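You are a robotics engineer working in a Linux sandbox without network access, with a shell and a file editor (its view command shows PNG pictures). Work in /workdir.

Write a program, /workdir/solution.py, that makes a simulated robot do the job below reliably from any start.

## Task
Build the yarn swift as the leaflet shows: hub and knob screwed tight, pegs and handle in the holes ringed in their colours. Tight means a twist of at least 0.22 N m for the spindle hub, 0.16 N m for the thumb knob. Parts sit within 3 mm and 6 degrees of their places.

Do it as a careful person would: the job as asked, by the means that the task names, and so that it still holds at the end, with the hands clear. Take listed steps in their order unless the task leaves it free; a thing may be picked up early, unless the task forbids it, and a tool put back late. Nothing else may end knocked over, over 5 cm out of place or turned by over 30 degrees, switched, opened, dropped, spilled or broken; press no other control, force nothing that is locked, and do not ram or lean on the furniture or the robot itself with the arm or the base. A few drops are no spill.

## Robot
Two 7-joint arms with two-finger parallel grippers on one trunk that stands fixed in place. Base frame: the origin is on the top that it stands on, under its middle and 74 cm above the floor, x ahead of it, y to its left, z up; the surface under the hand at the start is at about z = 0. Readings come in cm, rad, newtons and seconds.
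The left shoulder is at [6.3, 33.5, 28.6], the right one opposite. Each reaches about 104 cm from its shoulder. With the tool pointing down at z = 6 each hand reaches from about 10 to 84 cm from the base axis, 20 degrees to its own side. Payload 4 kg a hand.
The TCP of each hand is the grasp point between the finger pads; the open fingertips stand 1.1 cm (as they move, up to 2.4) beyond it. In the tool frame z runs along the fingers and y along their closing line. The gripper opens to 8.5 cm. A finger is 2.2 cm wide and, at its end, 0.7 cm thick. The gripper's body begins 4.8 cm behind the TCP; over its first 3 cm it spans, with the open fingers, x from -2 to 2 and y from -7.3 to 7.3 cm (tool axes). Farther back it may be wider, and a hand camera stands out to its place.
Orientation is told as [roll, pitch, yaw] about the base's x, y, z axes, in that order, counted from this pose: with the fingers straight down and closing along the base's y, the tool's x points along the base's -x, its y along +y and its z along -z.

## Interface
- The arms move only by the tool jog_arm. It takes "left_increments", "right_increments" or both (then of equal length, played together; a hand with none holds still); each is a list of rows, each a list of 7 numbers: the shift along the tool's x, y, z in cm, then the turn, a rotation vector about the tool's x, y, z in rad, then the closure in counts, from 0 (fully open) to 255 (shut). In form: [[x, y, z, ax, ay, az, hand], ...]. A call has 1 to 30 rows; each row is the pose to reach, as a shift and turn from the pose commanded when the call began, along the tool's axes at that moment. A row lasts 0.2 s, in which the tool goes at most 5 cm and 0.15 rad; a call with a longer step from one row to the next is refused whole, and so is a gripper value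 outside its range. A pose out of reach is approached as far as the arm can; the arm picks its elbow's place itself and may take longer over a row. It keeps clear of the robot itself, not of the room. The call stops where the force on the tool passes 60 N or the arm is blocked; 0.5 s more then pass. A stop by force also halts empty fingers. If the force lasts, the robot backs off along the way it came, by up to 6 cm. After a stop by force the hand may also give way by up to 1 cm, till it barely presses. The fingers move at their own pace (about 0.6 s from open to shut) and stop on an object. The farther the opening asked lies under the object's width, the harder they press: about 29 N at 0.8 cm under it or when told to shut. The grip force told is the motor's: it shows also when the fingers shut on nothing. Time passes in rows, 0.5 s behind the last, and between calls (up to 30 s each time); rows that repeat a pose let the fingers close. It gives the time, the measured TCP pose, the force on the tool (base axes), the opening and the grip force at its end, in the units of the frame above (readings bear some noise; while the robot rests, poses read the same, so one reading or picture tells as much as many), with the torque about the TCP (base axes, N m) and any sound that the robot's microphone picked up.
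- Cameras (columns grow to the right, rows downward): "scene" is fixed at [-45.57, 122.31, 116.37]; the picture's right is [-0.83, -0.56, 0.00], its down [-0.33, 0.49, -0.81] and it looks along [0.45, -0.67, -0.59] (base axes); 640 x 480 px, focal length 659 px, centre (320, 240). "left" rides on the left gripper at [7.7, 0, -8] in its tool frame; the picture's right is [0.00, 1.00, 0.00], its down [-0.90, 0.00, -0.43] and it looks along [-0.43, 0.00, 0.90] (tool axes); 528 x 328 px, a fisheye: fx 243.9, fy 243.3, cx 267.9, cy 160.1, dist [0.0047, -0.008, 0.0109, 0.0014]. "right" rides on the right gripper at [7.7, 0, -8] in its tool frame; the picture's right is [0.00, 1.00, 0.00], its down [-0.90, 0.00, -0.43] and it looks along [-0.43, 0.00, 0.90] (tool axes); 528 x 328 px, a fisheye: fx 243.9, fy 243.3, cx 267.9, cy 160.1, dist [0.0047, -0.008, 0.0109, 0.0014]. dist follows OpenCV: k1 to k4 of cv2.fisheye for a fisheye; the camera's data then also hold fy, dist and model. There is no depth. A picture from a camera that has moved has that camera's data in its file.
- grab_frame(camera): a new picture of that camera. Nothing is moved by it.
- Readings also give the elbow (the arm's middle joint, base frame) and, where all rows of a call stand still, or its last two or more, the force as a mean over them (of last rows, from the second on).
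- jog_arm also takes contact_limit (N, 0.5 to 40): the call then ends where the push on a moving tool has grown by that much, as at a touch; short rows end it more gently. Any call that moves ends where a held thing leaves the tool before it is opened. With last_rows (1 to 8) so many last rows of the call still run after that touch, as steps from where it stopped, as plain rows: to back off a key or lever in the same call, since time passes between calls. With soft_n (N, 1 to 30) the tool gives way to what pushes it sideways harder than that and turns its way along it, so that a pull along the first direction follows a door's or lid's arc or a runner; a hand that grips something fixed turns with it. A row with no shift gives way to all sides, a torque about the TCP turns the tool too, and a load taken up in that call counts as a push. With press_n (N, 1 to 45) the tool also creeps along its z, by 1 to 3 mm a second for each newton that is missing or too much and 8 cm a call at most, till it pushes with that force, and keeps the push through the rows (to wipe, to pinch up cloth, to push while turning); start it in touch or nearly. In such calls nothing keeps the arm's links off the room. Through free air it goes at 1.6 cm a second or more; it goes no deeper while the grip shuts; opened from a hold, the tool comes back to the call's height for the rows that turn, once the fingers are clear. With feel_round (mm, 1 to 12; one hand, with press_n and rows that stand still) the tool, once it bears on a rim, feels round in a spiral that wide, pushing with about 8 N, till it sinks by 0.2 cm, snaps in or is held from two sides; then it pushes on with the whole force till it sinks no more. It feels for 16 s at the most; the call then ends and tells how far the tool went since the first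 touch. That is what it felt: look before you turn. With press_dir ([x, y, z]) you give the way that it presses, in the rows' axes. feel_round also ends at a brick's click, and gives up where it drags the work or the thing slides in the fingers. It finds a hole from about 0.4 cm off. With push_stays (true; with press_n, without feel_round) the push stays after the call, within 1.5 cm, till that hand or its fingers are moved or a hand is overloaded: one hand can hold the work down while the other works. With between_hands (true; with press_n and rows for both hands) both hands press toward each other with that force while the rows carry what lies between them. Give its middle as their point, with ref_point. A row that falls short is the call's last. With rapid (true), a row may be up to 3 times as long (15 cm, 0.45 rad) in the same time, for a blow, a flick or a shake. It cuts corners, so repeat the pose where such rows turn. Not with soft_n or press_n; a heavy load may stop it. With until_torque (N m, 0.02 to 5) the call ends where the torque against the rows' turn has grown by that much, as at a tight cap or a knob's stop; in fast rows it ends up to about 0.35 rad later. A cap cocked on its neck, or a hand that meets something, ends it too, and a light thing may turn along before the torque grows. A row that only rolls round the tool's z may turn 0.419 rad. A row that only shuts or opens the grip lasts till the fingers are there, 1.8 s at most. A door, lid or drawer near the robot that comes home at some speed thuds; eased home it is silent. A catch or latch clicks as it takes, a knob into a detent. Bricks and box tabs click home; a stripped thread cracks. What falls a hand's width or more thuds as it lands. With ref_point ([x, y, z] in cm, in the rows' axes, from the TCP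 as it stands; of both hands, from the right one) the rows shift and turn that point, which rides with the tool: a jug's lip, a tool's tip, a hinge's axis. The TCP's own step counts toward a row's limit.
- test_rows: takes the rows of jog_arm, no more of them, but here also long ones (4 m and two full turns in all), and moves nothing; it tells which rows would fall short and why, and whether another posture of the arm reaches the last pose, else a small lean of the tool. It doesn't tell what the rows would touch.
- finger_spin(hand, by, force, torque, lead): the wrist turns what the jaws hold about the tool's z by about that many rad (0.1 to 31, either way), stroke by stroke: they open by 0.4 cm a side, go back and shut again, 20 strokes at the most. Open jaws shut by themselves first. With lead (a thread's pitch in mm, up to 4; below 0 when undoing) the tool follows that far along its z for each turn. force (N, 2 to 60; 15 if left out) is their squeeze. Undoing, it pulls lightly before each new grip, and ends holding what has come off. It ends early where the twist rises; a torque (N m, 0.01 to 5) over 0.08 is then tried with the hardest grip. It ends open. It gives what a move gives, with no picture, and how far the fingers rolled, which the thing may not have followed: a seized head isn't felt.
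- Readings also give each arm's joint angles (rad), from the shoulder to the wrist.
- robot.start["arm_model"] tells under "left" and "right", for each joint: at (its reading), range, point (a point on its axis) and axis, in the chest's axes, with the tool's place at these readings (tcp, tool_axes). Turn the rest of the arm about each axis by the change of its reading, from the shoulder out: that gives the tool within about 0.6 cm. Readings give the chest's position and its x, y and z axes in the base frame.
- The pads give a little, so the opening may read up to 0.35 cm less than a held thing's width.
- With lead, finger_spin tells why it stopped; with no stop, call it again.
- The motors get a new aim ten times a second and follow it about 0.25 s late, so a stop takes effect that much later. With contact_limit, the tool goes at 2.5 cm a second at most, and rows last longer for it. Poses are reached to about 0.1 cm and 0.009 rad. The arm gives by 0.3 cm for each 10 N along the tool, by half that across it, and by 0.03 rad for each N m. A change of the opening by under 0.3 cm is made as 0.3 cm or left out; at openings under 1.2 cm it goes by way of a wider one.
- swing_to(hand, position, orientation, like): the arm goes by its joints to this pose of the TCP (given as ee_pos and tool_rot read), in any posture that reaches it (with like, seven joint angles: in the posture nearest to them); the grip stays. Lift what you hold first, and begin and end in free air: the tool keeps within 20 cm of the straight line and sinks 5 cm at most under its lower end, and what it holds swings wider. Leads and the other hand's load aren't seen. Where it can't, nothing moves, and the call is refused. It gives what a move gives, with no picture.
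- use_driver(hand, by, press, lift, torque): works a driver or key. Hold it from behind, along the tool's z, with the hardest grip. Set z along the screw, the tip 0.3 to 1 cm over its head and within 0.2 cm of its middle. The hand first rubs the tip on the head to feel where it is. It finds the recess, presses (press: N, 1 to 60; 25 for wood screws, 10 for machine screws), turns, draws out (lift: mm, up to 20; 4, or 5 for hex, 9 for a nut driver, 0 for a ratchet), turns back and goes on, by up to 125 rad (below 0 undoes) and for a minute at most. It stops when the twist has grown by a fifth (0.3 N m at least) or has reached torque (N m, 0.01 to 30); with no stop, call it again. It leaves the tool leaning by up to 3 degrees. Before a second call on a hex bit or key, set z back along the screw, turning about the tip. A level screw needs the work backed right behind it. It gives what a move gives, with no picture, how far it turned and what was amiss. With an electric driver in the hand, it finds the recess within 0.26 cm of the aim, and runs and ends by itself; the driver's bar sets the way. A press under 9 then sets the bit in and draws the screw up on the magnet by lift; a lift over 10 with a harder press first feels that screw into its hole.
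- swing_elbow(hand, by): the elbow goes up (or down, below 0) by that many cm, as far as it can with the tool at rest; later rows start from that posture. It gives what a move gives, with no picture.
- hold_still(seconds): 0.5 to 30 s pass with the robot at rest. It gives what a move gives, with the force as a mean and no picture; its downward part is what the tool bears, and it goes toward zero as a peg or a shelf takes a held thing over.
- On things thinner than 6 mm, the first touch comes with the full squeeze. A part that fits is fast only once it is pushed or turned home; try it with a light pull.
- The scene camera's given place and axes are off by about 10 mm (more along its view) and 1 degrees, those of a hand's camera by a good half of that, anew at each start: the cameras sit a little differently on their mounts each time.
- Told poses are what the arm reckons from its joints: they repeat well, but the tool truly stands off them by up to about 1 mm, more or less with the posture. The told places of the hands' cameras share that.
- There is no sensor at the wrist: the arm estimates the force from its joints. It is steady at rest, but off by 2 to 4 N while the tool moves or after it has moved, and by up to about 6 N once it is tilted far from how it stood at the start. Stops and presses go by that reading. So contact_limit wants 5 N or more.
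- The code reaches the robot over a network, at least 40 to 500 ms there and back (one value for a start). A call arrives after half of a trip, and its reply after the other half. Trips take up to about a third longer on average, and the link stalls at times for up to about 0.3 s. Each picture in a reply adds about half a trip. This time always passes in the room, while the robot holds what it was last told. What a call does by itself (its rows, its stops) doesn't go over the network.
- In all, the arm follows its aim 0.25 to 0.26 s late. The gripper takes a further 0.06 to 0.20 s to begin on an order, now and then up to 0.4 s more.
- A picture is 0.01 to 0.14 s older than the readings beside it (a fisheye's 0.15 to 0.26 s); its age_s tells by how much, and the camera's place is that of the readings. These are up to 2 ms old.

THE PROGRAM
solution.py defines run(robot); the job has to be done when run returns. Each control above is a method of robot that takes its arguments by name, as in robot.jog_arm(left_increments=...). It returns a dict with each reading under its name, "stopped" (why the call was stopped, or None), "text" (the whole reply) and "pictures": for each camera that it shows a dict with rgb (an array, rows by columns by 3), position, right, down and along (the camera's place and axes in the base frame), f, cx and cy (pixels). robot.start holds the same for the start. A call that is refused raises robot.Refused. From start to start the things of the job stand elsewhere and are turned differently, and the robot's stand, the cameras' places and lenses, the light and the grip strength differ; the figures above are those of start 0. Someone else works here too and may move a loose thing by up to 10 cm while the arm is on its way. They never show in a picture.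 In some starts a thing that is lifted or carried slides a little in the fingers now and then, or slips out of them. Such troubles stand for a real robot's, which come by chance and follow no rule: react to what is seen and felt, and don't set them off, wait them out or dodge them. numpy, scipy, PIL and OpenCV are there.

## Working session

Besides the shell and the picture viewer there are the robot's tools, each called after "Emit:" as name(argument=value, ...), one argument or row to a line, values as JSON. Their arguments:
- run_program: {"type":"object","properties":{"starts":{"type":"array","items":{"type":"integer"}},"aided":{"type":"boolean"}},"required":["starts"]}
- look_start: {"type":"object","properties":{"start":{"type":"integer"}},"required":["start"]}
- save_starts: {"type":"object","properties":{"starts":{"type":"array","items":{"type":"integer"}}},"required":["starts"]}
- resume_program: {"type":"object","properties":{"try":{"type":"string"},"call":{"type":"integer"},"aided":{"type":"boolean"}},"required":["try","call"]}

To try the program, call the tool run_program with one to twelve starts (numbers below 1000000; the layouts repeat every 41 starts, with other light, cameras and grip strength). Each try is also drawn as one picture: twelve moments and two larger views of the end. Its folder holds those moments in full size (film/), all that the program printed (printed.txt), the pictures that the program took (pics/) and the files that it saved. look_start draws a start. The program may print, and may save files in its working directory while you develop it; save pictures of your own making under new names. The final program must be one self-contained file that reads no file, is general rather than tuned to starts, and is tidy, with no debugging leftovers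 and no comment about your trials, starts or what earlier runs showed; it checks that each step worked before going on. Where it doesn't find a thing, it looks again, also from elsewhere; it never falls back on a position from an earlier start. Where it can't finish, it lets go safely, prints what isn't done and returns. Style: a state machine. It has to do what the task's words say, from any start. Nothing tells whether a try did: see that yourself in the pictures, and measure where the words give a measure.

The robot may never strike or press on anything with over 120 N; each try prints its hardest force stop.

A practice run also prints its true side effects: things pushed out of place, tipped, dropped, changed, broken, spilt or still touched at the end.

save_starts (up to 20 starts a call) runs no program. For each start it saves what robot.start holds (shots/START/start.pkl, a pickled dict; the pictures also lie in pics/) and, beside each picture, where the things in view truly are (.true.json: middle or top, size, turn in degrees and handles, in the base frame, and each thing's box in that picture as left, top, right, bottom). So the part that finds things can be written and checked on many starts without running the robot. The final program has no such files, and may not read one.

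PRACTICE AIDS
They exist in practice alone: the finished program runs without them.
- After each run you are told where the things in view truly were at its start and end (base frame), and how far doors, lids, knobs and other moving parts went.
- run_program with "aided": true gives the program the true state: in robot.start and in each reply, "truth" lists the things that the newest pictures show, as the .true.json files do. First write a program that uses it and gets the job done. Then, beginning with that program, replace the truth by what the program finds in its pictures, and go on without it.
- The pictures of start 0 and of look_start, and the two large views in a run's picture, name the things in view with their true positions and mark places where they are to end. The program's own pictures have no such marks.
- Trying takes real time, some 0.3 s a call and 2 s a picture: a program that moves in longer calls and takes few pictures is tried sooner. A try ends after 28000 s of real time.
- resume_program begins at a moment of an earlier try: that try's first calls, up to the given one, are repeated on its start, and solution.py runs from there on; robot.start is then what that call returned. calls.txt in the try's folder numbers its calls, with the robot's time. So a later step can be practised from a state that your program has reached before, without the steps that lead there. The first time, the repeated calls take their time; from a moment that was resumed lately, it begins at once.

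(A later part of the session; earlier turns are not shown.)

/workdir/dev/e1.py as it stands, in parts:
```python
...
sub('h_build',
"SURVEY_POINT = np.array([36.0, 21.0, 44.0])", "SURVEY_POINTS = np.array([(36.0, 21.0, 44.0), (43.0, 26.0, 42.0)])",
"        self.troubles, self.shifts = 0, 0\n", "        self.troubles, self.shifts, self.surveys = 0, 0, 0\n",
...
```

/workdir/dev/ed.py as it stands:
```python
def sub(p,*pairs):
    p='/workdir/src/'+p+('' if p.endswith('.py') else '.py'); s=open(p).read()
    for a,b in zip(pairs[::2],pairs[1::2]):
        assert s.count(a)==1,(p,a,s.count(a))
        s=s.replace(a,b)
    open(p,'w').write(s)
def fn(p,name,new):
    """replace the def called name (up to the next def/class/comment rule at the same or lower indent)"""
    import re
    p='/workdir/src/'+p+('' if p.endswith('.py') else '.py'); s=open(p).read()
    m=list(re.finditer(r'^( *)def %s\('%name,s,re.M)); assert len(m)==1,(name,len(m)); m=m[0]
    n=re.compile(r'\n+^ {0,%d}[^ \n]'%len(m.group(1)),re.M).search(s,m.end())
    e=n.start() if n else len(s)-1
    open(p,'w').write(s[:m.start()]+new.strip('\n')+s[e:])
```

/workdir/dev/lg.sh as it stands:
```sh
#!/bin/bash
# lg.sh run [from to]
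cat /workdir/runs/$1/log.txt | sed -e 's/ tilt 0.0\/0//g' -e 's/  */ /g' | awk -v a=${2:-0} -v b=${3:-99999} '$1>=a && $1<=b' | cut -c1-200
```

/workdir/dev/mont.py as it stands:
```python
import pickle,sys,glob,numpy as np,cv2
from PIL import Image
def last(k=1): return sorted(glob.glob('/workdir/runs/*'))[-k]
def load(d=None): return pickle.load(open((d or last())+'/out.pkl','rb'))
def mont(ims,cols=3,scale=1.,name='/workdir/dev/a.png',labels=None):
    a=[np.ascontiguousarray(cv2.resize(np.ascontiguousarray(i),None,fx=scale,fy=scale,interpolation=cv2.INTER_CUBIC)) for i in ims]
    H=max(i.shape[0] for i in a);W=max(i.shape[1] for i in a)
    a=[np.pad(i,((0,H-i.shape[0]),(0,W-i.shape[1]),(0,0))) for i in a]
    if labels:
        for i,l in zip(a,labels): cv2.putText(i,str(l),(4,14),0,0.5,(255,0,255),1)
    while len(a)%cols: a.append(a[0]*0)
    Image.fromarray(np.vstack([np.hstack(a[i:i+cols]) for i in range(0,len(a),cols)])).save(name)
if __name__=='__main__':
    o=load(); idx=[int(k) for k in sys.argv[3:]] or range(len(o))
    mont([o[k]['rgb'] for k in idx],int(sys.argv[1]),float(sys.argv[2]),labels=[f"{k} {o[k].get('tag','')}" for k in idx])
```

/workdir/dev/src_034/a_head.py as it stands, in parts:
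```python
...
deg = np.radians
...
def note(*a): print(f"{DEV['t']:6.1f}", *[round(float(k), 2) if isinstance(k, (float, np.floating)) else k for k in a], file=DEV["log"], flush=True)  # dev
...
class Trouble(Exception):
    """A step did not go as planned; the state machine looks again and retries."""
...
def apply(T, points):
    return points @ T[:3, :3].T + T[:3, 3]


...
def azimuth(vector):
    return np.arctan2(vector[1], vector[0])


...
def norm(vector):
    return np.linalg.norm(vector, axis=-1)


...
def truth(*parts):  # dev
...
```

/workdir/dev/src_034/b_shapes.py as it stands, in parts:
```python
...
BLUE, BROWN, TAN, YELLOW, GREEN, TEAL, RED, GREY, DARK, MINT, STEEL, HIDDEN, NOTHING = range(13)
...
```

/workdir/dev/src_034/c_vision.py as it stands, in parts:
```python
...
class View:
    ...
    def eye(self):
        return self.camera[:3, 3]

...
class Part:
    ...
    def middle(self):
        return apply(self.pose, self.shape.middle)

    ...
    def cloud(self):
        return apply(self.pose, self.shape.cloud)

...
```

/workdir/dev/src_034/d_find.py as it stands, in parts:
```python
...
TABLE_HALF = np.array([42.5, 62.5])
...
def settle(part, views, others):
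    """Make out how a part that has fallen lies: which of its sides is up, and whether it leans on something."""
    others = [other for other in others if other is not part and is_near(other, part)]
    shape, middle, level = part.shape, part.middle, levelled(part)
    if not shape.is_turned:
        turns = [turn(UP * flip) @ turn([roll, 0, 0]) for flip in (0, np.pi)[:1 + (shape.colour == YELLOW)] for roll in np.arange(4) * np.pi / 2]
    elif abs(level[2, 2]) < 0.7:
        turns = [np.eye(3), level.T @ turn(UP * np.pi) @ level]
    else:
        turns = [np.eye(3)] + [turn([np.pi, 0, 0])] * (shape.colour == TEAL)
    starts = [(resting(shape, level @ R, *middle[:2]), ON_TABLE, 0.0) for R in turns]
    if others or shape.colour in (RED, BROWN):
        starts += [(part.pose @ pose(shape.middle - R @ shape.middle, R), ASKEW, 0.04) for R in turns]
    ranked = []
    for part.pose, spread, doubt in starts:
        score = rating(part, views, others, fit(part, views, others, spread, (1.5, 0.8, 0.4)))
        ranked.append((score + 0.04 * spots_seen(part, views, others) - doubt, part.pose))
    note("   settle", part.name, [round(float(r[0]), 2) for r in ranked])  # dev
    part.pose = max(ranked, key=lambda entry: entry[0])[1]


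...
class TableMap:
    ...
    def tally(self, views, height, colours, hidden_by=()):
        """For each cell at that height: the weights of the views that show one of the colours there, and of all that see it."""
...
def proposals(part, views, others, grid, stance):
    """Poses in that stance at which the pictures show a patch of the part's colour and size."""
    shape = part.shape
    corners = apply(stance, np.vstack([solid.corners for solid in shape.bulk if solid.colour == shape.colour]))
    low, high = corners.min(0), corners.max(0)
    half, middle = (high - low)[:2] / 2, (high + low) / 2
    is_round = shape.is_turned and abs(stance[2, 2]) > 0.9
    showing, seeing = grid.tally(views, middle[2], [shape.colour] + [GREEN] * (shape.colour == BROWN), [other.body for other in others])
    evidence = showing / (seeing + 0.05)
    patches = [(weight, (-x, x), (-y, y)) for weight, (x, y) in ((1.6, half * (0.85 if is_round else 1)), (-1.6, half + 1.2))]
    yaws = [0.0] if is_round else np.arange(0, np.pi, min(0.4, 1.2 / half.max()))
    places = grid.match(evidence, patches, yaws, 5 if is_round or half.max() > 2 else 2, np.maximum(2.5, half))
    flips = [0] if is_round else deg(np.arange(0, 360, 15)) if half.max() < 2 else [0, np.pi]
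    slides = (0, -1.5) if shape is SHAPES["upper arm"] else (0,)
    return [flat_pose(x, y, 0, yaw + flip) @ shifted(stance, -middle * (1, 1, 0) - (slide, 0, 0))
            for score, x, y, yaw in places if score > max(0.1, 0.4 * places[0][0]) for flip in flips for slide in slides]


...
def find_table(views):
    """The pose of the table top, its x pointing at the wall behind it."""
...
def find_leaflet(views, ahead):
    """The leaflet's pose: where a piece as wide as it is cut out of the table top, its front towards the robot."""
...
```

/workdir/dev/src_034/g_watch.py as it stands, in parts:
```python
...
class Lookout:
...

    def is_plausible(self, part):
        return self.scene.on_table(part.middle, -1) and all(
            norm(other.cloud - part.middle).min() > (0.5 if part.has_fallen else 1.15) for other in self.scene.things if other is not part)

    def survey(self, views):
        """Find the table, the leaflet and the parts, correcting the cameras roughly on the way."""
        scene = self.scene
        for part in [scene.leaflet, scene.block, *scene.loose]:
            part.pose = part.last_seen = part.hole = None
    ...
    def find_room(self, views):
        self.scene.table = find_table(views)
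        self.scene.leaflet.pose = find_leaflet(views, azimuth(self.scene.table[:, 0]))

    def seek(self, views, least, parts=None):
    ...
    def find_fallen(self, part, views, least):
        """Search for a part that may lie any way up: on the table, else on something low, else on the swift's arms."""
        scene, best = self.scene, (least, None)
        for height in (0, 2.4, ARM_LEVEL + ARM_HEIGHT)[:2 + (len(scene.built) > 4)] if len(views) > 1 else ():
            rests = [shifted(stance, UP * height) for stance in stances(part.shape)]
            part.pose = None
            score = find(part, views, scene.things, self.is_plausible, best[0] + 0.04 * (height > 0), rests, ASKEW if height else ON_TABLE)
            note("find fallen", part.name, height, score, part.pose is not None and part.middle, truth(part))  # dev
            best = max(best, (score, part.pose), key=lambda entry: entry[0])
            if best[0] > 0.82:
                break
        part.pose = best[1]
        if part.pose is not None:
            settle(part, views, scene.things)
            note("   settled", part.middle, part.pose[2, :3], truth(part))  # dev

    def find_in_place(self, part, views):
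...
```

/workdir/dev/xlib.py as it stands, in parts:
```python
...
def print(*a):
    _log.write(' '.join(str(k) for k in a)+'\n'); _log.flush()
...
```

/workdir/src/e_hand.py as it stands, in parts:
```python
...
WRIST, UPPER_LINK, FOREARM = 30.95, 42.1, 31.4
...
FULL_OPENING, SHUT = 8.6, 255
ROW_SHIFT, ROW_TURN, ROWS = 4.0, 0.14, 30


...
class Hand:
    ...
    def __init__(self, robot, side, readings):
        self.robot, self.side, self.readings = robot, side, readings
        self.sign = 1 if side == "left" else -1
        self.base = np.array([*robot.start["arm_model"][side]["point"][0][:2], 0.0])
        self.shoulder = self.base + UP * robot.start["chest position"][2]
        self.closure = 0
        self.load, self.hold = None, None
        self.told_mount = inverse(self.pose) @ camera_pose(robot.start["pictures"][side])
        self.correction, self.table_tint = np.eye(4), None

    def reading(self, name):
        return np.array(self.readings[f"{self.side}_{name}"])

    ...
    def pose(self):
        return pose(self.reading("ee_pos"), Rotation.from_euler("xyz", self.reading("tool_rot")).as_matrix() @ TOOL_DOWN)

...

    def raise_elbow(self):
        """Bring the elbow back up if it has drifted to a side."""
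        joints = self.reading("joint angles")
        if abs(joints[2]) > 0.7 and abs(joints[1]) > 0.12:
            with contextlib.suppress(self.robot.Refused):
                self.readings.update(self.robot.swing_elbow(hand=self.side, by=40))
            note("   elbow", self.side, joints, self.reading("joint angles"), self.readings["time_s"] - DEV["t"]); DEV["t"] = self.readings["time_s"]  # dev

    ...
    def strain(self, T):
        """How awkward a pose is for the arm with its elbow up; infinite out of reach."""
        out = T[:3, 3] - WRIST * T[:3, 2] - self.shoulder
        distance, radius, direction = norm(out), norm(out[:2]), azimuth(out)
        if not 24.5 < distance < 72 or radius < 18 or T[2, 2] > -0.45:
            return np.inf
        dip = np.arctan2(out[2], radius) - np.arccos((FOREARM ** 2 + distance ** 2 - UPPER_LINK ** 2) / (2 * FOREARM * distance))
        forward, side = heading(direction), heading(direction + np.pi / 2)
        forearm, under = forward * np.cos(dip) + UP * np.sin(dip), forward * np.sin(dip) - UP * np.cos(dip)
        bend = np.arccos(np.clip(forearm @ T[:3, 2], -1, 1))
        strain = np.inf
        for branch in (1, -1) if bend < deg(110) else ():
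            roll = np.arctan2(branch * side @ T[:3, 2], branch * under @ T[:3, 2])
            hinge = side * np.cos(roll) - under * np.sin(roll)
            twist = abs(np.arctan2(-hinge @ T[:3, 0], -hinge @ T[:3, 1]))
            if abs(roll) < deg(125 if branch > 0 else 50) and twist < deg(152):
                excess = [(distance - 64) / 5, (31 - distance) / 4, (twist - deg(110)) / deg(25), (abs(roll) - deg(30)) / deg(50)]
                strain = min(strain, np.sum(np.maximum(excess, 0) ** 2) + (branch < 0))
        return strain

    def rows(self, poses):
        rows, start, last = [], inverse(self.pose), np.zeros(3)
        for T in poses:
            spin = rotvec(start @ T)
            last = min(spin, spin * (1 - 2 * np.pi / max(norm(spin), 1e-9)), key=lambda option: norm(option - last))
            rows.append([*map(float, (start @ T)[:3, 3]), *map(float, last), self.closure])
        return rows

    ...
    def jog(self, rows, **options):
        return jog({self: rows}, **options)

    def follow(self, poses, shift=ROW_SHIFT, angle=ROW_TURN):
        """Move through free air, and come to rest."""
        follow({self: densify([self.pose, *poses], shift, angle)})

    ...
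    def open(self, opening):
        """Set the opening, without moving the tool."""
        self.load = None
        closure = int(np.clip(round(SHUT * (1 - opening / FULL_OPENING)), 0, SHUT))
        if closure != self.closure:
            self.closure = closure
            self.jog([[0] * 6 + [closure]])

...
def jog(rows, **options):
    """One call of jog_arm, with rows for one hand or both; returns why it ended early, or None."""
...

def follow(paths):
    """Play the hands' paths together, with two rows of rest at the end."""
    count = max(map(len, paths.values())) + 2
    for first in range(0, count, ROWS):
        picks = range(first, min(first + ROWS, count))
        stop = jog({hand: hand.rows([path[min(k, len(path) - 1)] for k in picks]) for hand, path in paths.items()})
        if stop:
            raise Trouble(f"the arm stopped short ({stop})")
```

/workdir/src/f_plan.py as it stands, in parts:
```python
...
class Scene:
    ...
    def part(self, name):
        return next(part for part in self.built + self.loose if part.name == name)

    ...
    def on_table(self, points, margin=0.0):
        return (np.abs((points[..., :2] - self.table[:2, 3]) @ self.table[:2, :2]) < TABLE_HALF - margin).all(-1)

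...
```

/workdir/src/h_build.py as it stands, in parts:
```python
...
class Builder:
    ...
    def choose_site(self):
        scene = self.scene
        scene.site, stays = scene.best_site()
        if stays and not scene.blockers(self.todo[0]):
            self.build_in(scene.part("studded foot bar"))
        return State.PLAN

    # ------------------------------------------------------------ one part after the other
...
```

View /workdir/runs/034_start43/film.png

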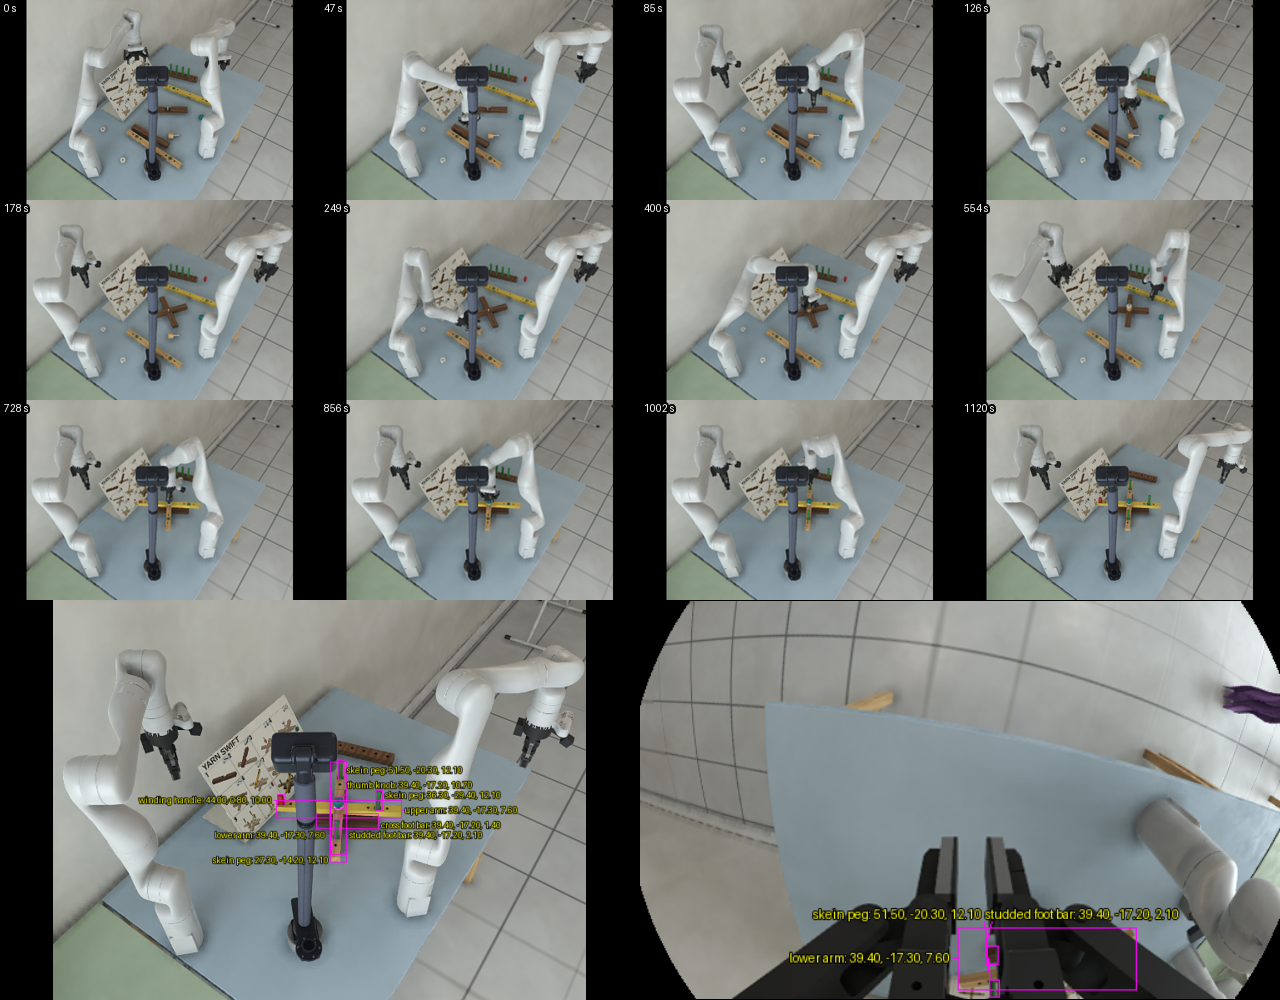

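```bash
cd /workdir; ls runs/034_start43 | head -8; sed -n 132,146p runs/034_start43/calls.txt | cut -c1-260; echo; dev/lg.sh 034_start59 135 180; echo; dev/lg.sh 034_start61 118 160; grep -l "leant on\|hardest press" runs/0[23]*/log.txt
```

```text
calls.txt
film
film.png
log.txt
out.pkl
pics
printed.txt
solution.py
132 204.3 s test_rows
133 206.7 s jog_arm
134 206.8 s grab_frame
135 208.1 s jog_arm
136 211.3 s jog_arm
137 213.0 s jog_arm
138 214.6 s jog_arm
139 214.8 s test_rows
140 221.8 s jog_arm
141 222.9 s jog_arm
142 226.8 s swing_elbow
143 229.8 s jog_arm
144 230.0 s test_rows
145 232.4 s jog_arm
146 235.3 s swing_elbow

 135.0 try cross foot bar left 1.52 from [-1.4 48.28 2.79 2.01 0. 0. ] to [-1.14 43.57 2.79 4.11 0. 0. ] open 5.4 True True
 135.0 PICK cross foot bar
 148.5 confirm cross foot bar matched 0.98 like 1.0 sight 0.74 moved [0.27 0.37] [cross [ 0. 0.06 -0.05] y-0.3]
 154.6 grasp off [-0. -0.05 -0.07]
 156.4 TROUBLE PICK the fingers found 0.0 cm where the cross foot bar is 3.6 cm wide 
 156.4 RECOVER cross foot bar
 160.4 SEARCH cross foot bar
 160.4 PLAN cross foot bar
 160.4 saved, call 73 real 192.36
 160.4 try cross foot bar left 1.84 from [-1.56 52.73 3. 5.31 -0.26 -0. ] to [-1.14 43.73 3. 4.1 -0.26 -0. ] open 5.4 True True
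 160.4 PICK cross foot bar
 173.4 confirm cross foot bar matched 0.0 like 0.0 sight 0.64 moved [0. 0.] [cross [-1. -9.54 -0.05] y-2.3]
 173.4 TROUBLE PICK the cross foot bar isn't where it was 
 173.4 RECOVER cross foot bar
 177.8 SEARCH cross foot bar

 121.2 set down -0.01
 124.5 confirm studded foot bar matched 0.93 like 1.0 sight 0.79 moved [-0.01 0.05] [studded [ 0.01 0.02 -0.05] y0.1]
 124.5 BUILT studded foot bar
 124.5 PLAN cross foot bar
 124.5 saved, call 64 real 166.14
 124.5 try cross foot bar left 0.95 from [-1.1 47.01 2.79 3.02 0. 0. ] to [-1.37 45.27 2.79 4.69 0. 0. ] open 5.4 True True
 124.5 PICK cross foot bar
 129.3 confirm cross foot bar matched 0.99 like 1.0 sight 0.76 moved [-0. -0.04] [cross [-0.02 0.03 -0.05] y0.1]
 134.1 TROUBLE PICK the fingers met something 1.4 cm above the cross foot bar 
 134.1 RECOVER cross foot bar
 137.8 SEARCH cross foot bar
 153.3 find fallen cross foot bar 0 1.0 [ 35.52 -16.53 1.35] [cross [ 0.02 0.07 -0.05] y-0.4]
 153.3 settle cross foot bar [1.04, 0.48, 0.63, 0.47, 0.99, -0.09, 0.59, 0.46]
 153.3 settled [ 35.52 -16.53 1.35] [0. 0. 1.] [cross [ 0.02 0.07 -0.05] y-0.4]
 153.3 PLAN cross foot bar
 153.3 saved, call 83 real 197.3
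 153.3 try cross foot bar left 1.21 from [-1.01 52.79 2.79 2.91 0. 0. ] to [-1.15 46.62 2.79 1.33 0. 0. ] open 5.4 True True
 153.3 PICK cross foot bar
runs/021_start28/log.txt
runs/034_start43/log.txt
```

View /workdir/runs/034_start45/film.png

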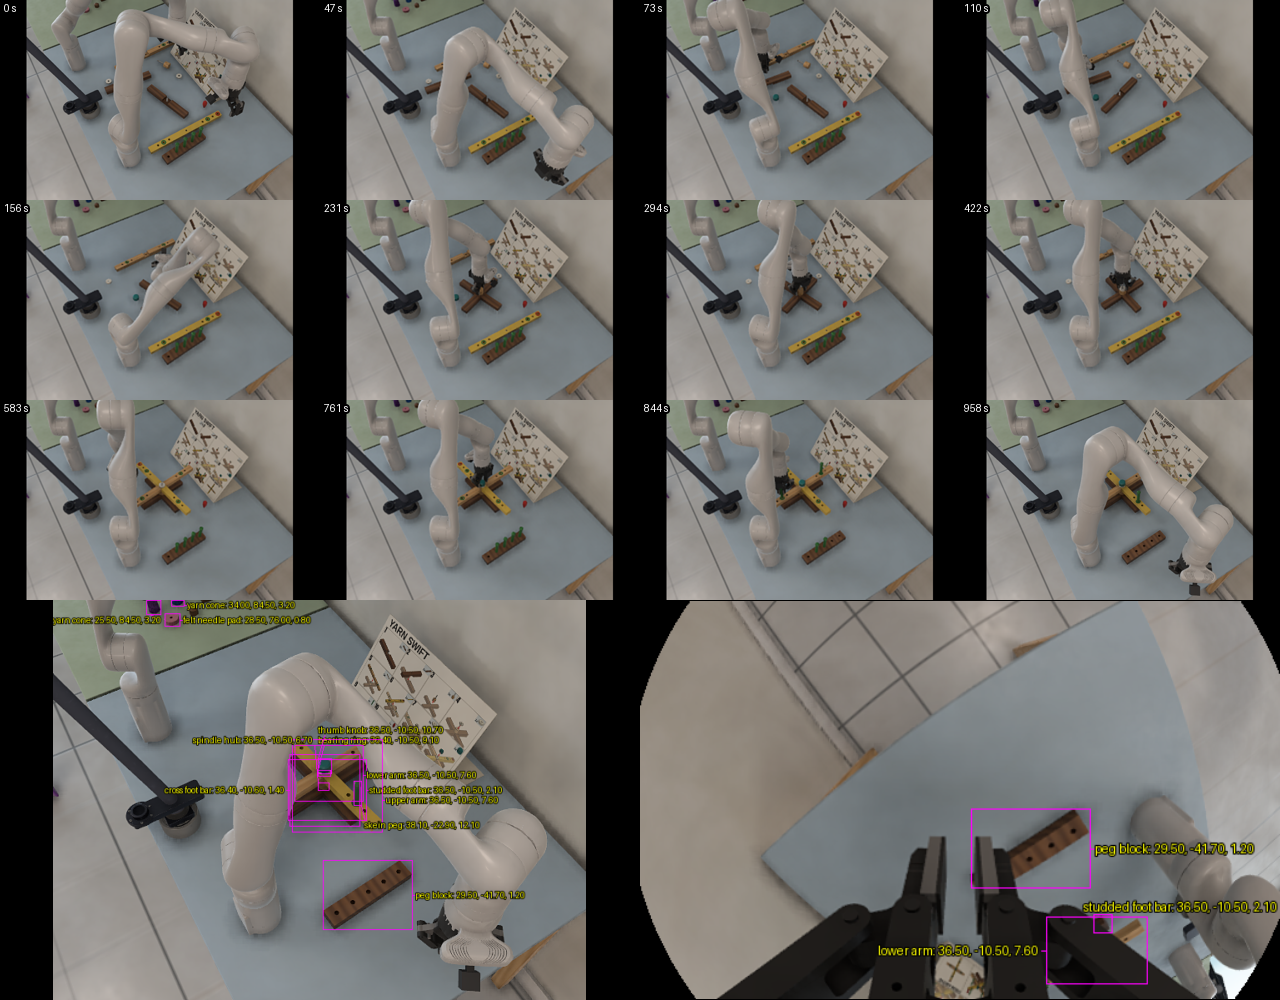

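```bash
cd /workdir; grep -B6 -A3 -m1 "leant on\|hardest press" runs/021_start28/log.txt | cut -c1-230; cd dev; cat > t25.py <<'EOF'
from dv import *
for r in ['034_start43','034_start84','033_start43']:
    o=pickle.load(open(f'/workdir/runs/{r}/out.pkl','rb'))
    L=[T for n,T in o[-1]['parts'] if n=='leaflet'][0]
    import re
    d=[(p['t'],round(12-(np.array(p['st']['left_elbow'])-L[:3,3])@L[:3,0],1)) for p in o]
    print(r,L[:3,3],sorted(d,key=lambda e:e[1])[:12])
EOF
python3 t25.py; grep -h "elbow left" ../runs/034_start43/log.txt ../runs/034_start84/log.txt ../runs/033_start43/log.txt | cut -c1-160 | head -30; python3 - <<'EOF'
import pickle,numpy as np
T=pickle.load(open('tables.pkl','rb'))
for k,t in T.items(): 
    print(k,t[:2,3].round(1),np.degrees(np.arctan2(t[1,0],t[0,0])).round(),[round(42.5-(np.array([6,s*33,0])-t[:3,3])@t[:3,0]) for s in(1,-1)],end='; ')
EOF
```

```text
 215.4        [('studd', -119.0, 2.1), ('lower', -1.0, 1.1), ('spind', 159.0, 7.4)] [0.0, -0.01, -0.02]
 221.6    | ["right hand out of reach, approached as far as the arm can: row 1 (row 1: the arm would meet the robot's body; short by 0.0 cm and ", "stopped in row 1 (right hand): the arm was blocked (arm near the robot's body)"] z
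 221.6    stroke -0.01 turns 0.29 at [29.01 13.64  6.97] [-0.6 -0.5  1.4] [ 0.15 -0.08 -0.03] 3.56 [-2.5   6.41 40.8 ]
 222.4    | ["right hand out of reach, approached as far as the arm can: row 1 (row 1: the arm would meet the robot's body; short by 0.0 cm and ", "stopped in row 1 (right hand): the arm was blocked (arm near the robot's body)"] z
 222.4    tighten [29.01 13.64  6.97] -163.0 [-0.6 -0.5  1.3] [ 0.15 -0.07 -0.02] 3.56
 222.4        [('studd', -119.0, 2.1), ('lower', -1.0, 1.1), ('spind', 159.0, 7.4)] [-0.01, -0.03, -0.03]
 228.6    | ["right hand out of reach, approached as far as the arm can: row 1 (row 1: the arm would meet the robot's body; short by 0.0 cm and ", 'the right upper arm leant on something, up to 11 N'] z 6.97 F [-1.7 -1.   1.2]
 228.6    tighten [29.04 13.64  6.97] -164.2 [-1.7 -1.   1.2] [-0.08 -0.11  0.12] 3.56
 228.6        [('studd', -120.0, 2.1), ('lower', -1.0, 1.1), ('spind', 158.0, 7.4)] [0.11, 0.11, 0.09]
 234.9    | ["right hand out of reach, approached as far as the arm can: row 1 (row 1: the arm would meet the robot's body; short by 0.0 cm and ", 'the right upper arm leant on something, up to 11 N'] z 6.96 F [-4.2 -2.3 11.8]
034_start43 [58.   5.5  0. ] [(249.0, np.float64(18.7)), (241.0, np.float64(18.9)), (508.9, np.float64(25.5)), (35.3, np.float64(26.5)), (4.4, np.float64(27.9)), (4.4, np.float64(27.9)), (8.5, np.float64(27.9)), (8.5, np.float64(27.9)), (12.7, np.float64(28.0)), (12.7, np.float64(28.0)), (549.1, np.float64(28.1)), (559.3, np.float64(28.1))]
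034_start84 [58.   5.5  0. ] [(466.4, np.float64(22.1)), (9.4, np.float64(29.1)), (9.4, np.float64(29.1)), (4.7, np.float64(29.2)), (4.7, np.float64(29.2)), (14.1, np.float64(29.3)), (14.1, np.float64(29.3)), (45.7, np.float64(29.3)), (533.0, np.float64(29.6)), (503.4, np.float64(30.0)), (518.8, np.float64(30.0)), (521.1, np.float64(30.0))]
033_start43 [58.5  5.5  0. ] [(34.7, np.float64(28.1)), (4.4, np.float64(29.7)), (4.4, np.float64(29.7)), (8.5, np.float64(29.7)), (8.5, np.float64(29.7)), (12.7, np.float64(29.8)), (12.7, np.float64(29.8)), (46.3, np.float64(32.1)), (56.8, np.float64(32.2)), (60.7, np.float64(32.2)), (64.8, np.float64(32.2)), (71.0, np.float64(32.2))]
  39.4    elbow left [ 0.56  0.68 -0.86  2.    0.72  0.8   0.  ] [ 0.93  0.52 -0.3   2.02  0.25  0.64  0.46] 1.9
  45.2    elbow left [ 0.63  0.53 -0.72  1.96  0.48  0.82  1.53] [ 0.92  0.44 -0.32  1.97  0.2   0.76  1.81] 1.7
 222.9    elbow left [-0.26  0.78 -1.47  2.36 -1.25 -0.22  2.13] [-0.23  0.62 -1.29  2.36  0.08 -0.06  0.78] 3.9
 232.4    elbow left [-0.07  0.93 -1.03  2.48  0.21 -0.46  0.95] [ 0.42  0.62 -0.27  2.49  0.97 -0.81  0.08] 2.9
 305.2    elbow left [ 1.34  0.98  0.75  1.25 -0.66  1.17 -1.93] [ 1.19  0.91  0.41  1.24 -0.37  1.07 -2.11] 1.5
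  39.1    elbow left [ 0.6   0.45 -0.75  1.88  0.36  0.97 -1.07] [ 0.96  0.35 -0.24  1.89  0.1   0.92 -0.8 ] 2.0
  50.1    elbow left [ 0.51  0.61 -0.93  1.96  0.63  0.89  1.39] [ 1.    0.43 -0.2   1.98  0.13  0.74  1.88] 2.4
 178.9    elbow left [ 0.49  1.32 -0.79  2.35  0.23 -1.    0.99] [ 0.96  1.06 -0.16  2.37  0.5  -1.25  0.29] 2.5
 517.0    elbow left [ 0.65  0.94 -0.73  1.06  0.59  1.34  1.68] [ 0.81  0.85 -0.31  1.07  0.25  1.25  1.87] 1.8
  38.9    elbow left [ 0.57  0.68 -0.86  2.    0.73  0.8  -0.  ] [ 0.92  0.52 -0.31  2.02  0.26  0.64  0.45] 1.9
  44.7    elbow left [ 0.64  0.53 -0.72  1.97  0.47  0.81  1.54] [ 0.92  0.44 -0.31  1.98  0.19  0.75  1.82] 1.6
11 [30. 17.] 0.0 [66, 66]; 13 [35. 13.] 0.0 [72, 72]; 15 [29. 13.] 0.0 [66, 66]; 2 [ 37. -16.] 45.0 [30, 76]; 20 [35. -7.] 0.0 [72, 72]; 22 [30. 18.] 0.0 [66, 66]; 23 [34. 13.] 0.0 [70, 70]; 24 [35. 22.] 0.0 [72, 72]; 3 [35.  2.] 0.0 [72, 72]; 4 [34. -8.] 0.0 [70, 70]; 7 [35. -2.] 0.0 [72, 72]; 8 [34. 22.] 0.0 [70, 70]; 0 [35.  3.] 0.0 [72, 72]; 12 [34. 13.] 0.0 [70, 70]; 28 [30. 13.] 0.0 [66, 66]; 1 [30. -3.] 0.0 [66, 66]; 14 [35. -2.] 0.0 [72, 72]; 19 [30.  7.] 0.0 [66, 66]; 5 [35. 13.] 0.0 [72, 72]; 9 [35. -7.] 0.0 [72, 72]; 
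```

```bash
cd /workdir/dev; cat > e3.py <<'EOF'
from ed import *
sub('e_hand',
"ROW_SHIFT, ROW_TURN, ROWS = 4.0, 0.14, 30\n", "ROW_SHIFT, ROW_TURN, ROWS, ROWS_BY_WALL = 4.0, 0.14, 30, 4\n",
"        self.correction, self.table_tint = np.eye(4), None\n", "        self.correction, self.table_tint, self.table = np.eye(4), None, None\n",
'''    def raise_elbow(self):
        """Bring the elbow back up if it has drifted to a side."""
        joints = self.reading("joint angles")
        if abs(joints[2]) > 0.7 and abs(joints[1]) > 0.12:
''', '''    def wall_gap(self, point):
        return np.inf if self.table is None else TABLE_HALF[0] - (point - self.table[:3, 3]) @ self.table[:3, 0]

    @property
    def is_by_wall(self):
        """Whether the wall behind the table is within reach of the elbow, which swings wide when the wrist goes over."""
        return self.wall_gap(self.shoulder) < UPPER_LINK + 6

    def raise_elbow(self):
        """Bring the elbow back up if it has drifted to a side or towards the wall."""
        joints = self.reading("joint angles")
        if abs(joints[2]) > 0.7 and abs(joints[1]) > 0.12 or self.wall_gap(self.reading("elbow")) < 18:
''',
'''        strain = np.inf
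        for branch in (1, -1) if bend < deg(110) else ():
''', '''        strain, rolls = np.inf, {1: deg(95)} if self.is_by_wall else {1: deg(125), -1: deg(50)}
        for branch in rolls if bend < deg(110) else ():
''',
"if abs(roll) < deg(125 if branch > 0 else 50) and twist < deg(152):", "if abs(roll) < rolls[branch] and twist < deg(152):")
fn('e_hand', 'follow', '') if False else None
s=open('/workdir/src/e_hand.py').read()
i=s.index('def follow(paths):')
s=s[:i]+'''def follow(paths):
    """Play the hands' paths together, with two rows of rest at the end; an arm by the wall pauses to mind its elbow."""
    wary = [hand for hand in paths if hand.is_by_wall]
    count, piece = max(map(len, paths.values())) + 2, ROWS_BY_WALL if wary else ROWS
    for first in range(0, count, piece):
        gaps = {hand: hand.wall_gap(hand.reading("elbow")) for hand in wary}
        picks = range(first, min(first + piece, count))
        stop = jog({hand: hand.rows([path[min(k, len(path) - 1)] for k in picks]) for hand, path in paths.items()})
        if stop:
            raise Trouble(f"the arm stopped short ({stop})")
        for hand in wary:
            if hand.wall_gap(hand.reading("elbow")) < 24: note("   wall", hand.wall_gap(hand.reading("elbow")))  # dev
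            hand.raise_elbow()
            if hand.wall_gap(hand.reading("elbow")) < min(11, gaps[hand] - 0.5):
                raise Trouble(f"the {hand.side} elbow comes too near the wall")
'''
open('/workdir/src/e_hand.py','w').write(s)
sub('h_build', "(43.0, 26.0, 42.0)", "(32.0, 17.0, 42.0)")
sub('g_watch',
'''        self.scene.table = find_table(views)
        self.scene.leaflet.pose = find_leaflet(views, azimuth(self.scene.table[:, 0]))
''', '''        scene = self.scene
        scene.table = find_table(views)
        scene.leaflet.pose = find_leaflet(views, azimuth(scene.table[:, 0]))
        for hand in scene.hands:
            hand.table = scene.table
''')
fn('g_watch', 'is_plausible', '''
    def is_plausible(self, part):
        """Whether the part is on the table and not inside another thing, and lies against one if it is off the top."""
        others = np.vstack([other.cloud for other in self.scene.things if other is not part])
        near = others[norm(others - part.middle) < part.shape.size.max() / 2 + 3]
        is_borne = part.cloud[:, 2].min() < 1.0 or norm(near[:, None] - part.cloud[::3]).min(initial=np.inf) < 1.8
        return self.scene.on_table(part.middle, -1) and is_borne and norm(others - part.middle).min() > (0.2 if part.has_fallen else 1.15)
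''')
sub('g_watch',
'''            settle(part, views, scene.things)
            note("   settled", part.middle, part.pose[2, :3], truth(part))  # dev
''', '''            score = settle(part, views, scene.things)
            note("   settled", part.middle, part.pose[2, :3], truth(part))  # dev
            if score < least - 0.15 or not self.is_plausible(part):
                part.pose = None
''')
sub('d_find',
'''"""Make out how a part that has fallen lies: which of its sides is up, and whether it leans on something."""''',
'''"""Make out which side of a fallen part is up, and whether it leans on something; returns how well that is borne out."""''',
'''    part.pose = max(ranked, key=lambda entry: entry[0])[1]
''', '''    score, part.pose = max(ranked, key=lambda entry: entry[0])
    return score
''',
'''    showing, seeing = grid.tally(views, middle[2], [shape.colour] + [GREEN] * (shape.colour == BROWN), [other.body for other in others])
''', '''    covers = [([solid for solid in other.shape.bulk if solid.colour == shape.colour or apply(other.pose, solid.corners)[:, 2].max() > low[2] + 0.3],
               other.pose) for other in others]
    showing, seeing = grid.tally(views, middle[2], [shape.colour] + [GREEN] * (shape.colour == BROWN), covers)
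''')
EOF
python3 e3.py; cat t22.py | head -50; ls /workdir/dev/*.py | tr '\n' ' '
```

```text
"""in-hand fits of pegs: counts of outline points"""
from dv import *
S=src('abcdefg')
for run in sys.argv[1:]:
  o,H,at=run_views(S,run)
  for l in open(f'/workdir/runs/{run}/log.txt'):
    if ' hold ' in l and ('skein' in l or 'winding' in l):
      t=float(l.split()[0]); v=at(t)[0]
      P=mparts(S,v.p); part=min([p for p in P if p.name in('skein peg','winding handle')],key=lambda p:np.linalg.norm(p.middle-v.tool[:3,3])); oth=[p for p in P if p is not part]
      pad=v.tool@S['pose']((0,0,1.4)); m=S['fit'](part,[v],P,S['IN_HAND'],(0.4,.15,.1),pad)
      ol=S['Outline'](v,part,oth,0.1)
      print(run,t,part.name[:5],'lean %.0f'%np.degrees(S['tool_angles'](v.tool)[1]),'m %.2f'%m,'sought',len(ol.sought),'found',len(ol.points),'matched',len(ol.matched()),'like %.2f'%S['likeness'](part,[v],P)[0], l.split('[')[-2][-1:],l.split('[')[-1].strip())
/workdir/dev/cam.py /workdir/dev/dv.py /workdir/dev/e1.py /workdir/dev/e10.py /workdir/dev/e11.py /workdir/dev/e12.py /workdir/dev/e13.py /workdir/dev/e14.py /workdir/dev/e15.py /workdir/dev/e16.py /workdir/dev/e2.py /workdir/dev/e3.py /workdir/dev/e4.py /workdir/dev/e5.py /workdir/dev/e6.py /workdir/dev/e7.py /workdir/dev/e8.py /workdir/dev/e9.py /workdir/dev/ed.py /workdir/dev/j1.py /workdir/dev/j2.py /workdir/dev/keep.py /workdir/dev/lay.py /workdir/dev/m1.py /workdir/dev/m2.py /workdir/dev/mont.py /workdir/dev/p1.py /workdir/dev/p2.py /workdir/dev/p3.py /workdir/dev/ps.py /workdir/dev/pv.py /workdir/dev/s1.py /workdir/dev/t1.py /workdir/dev/t10.py /workdir/dev/t11.py /workdir/dev/t12.py /workdir/dev/t13.py /workdir/dev/t14.py /workdir/dev/t15.py /workdir/dev/t16.py /workdir/dev/t17.py /workdir/dev/t18.py /workdir/dev/t19.py /workdir/dev/t2.py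 /workdir/dev/t20.py /workdir/dev/t21.py /workdir/dev/t21t.py /workdir/dev/t22.py /workdir/dev/t23.py /workdir/dev/t24.py /workdir/dev/t25.py /workdir/dev/t3.py /workdir/dev/t4.py /workdir/dev/t5.py /workdir/dev/t6.py /workdir/dev/t7.py /workdir/dev/t8.py /workdir/dev/t9.py /workdir/dev/v1.py /workdir/dev/v2.py /workdir/dev/v3.py /workdir/dev/v4.py /workdir/dev/v5.py /workdir/dev/xlib.py 
```

```bash
cd /workdir/dev; sed -n 40,90p dv.py; grep -c "find fallen.* 0 " ../runs/0[23]*/log.txt | grep -v ":0"
```

```text
    for v in V: v.label()
    return V,H
COL=np.array([(90,130,220),(110,60,30),(240,170,100),(255,240,0),(0,170,0),(0,200,200),(255,0,0),(230,230,230),(0,0,0),(170,255,170),(255,0,255),(120,0,120),(0,0,0)],np.uint8)
import cv2
def overlay(v,outs,k=2):
    im=cv2.resize(v.rgb.astype(np.uint8),None,fx=k,fy=k,interpolation=cv2.INTER_CUBIC)
    for o in outs:
        if o.view is not v or not len(o.points): continue
        P=v.project(o.points@o.part.pose[:3,:3].T+o.part.pose[:3,3])
        for q,c in((o.found,(0,255,0)),(P,(255,0,255))):
            for a in ((q+.5)*k).astype(int):
                if 0<=a[0]<im.shape[1] and 0<=a[1]<im.shape[0]: im[a[1],a[0]]=c
    return im
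import re
def run_views(S,run):
    """views of a run with the mounts from its log"""
    o=load('/workdir/runs/'+run); H={}
    log=open('/workdir/runs/'+run+'/log.txt').read()
    m=re.search(r'/workdir/runs/(\w+)/state_',log); first=o
    while m:
        first=load('/workdir/runs/'+m.group(1)); m=re.search(r'/workdir/runs/(\w+)/state_',open('/workdir/runs/'+m.group(1)+'/log.txt').read())
    _,H=views_of(S,first[:6])
    for h,f in H.items():
        m=re.findall(r'mount %s \[(.*?)\] \[(.*?)\]'%h,log)
        if m: f.correction=S['pose'](np.array(m[-1][0].split(),float),S['turn'](np.radians(np.array(m[-1][1].split(),float))))
    def at(t):
        out=[]
        for p in o:
            if abs(p['t']-t)<0.06:
                f=H[p['hand']]; f.opening=p['st'][p['hand']+'_width']
                if 'correction' in p: f.correction=p['correction']
                v=S['View'](p,f).label(); v.p=p; out.append(v)
        return out
    return o,H,at
def tparts(S,p):
    out=[]
    for t in p['truth']:
        if t['name'].replace('yarn swift leaflet','leaflet') in S['SHAPES']:
            n,T=tpose(S,t); out.append(S['Part'](n,T))
    return out
def mparts(S,p):
    return [S['Part'](n,T) for n,T in p['parts']]
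../runs/027_start3/log.txt:2
../runs/028_start3/log.txt:3
../runs/029_start1/log.txt:4
../runs/029_start14/log.txt:3
../runs/029_start19/log.txt:1
../runs/029_start23/log.txt:1
../runs/029_start5/log.txt:4
../runs/029_start7/log.txt:1
../runs/029_start9/log.txt:1
../runs/030_start10/log.txt:1
../runs/030_start2/log.txt:1
../runs/032_start22/log.txt:1
../runs/032_start24/log.txt:1
../runs/032_start25/log.txt:3
../runs/032_start26/log.txt:1
../runs/032_start27/log.txt:1
../runs/032_start6/log.txt:1
../runs/033_start48/log.txt:1
../runs/033_start53/log.txt:1
../runs/033_start60/log.txt:1
../runs/033_start69/log.txt:1
../runs/033_start70/log.txt:1
../runs/034_start43/log.txt:1
../runs/034_start46/log.txt:1
../runs/034_start49/log.txt:1
../runs/034_start54/log.txt:1
../runs/034_start59/log.txt:1
../runs/034_start61/log.txt:1
../runs/034_start65/log.txt:22
```

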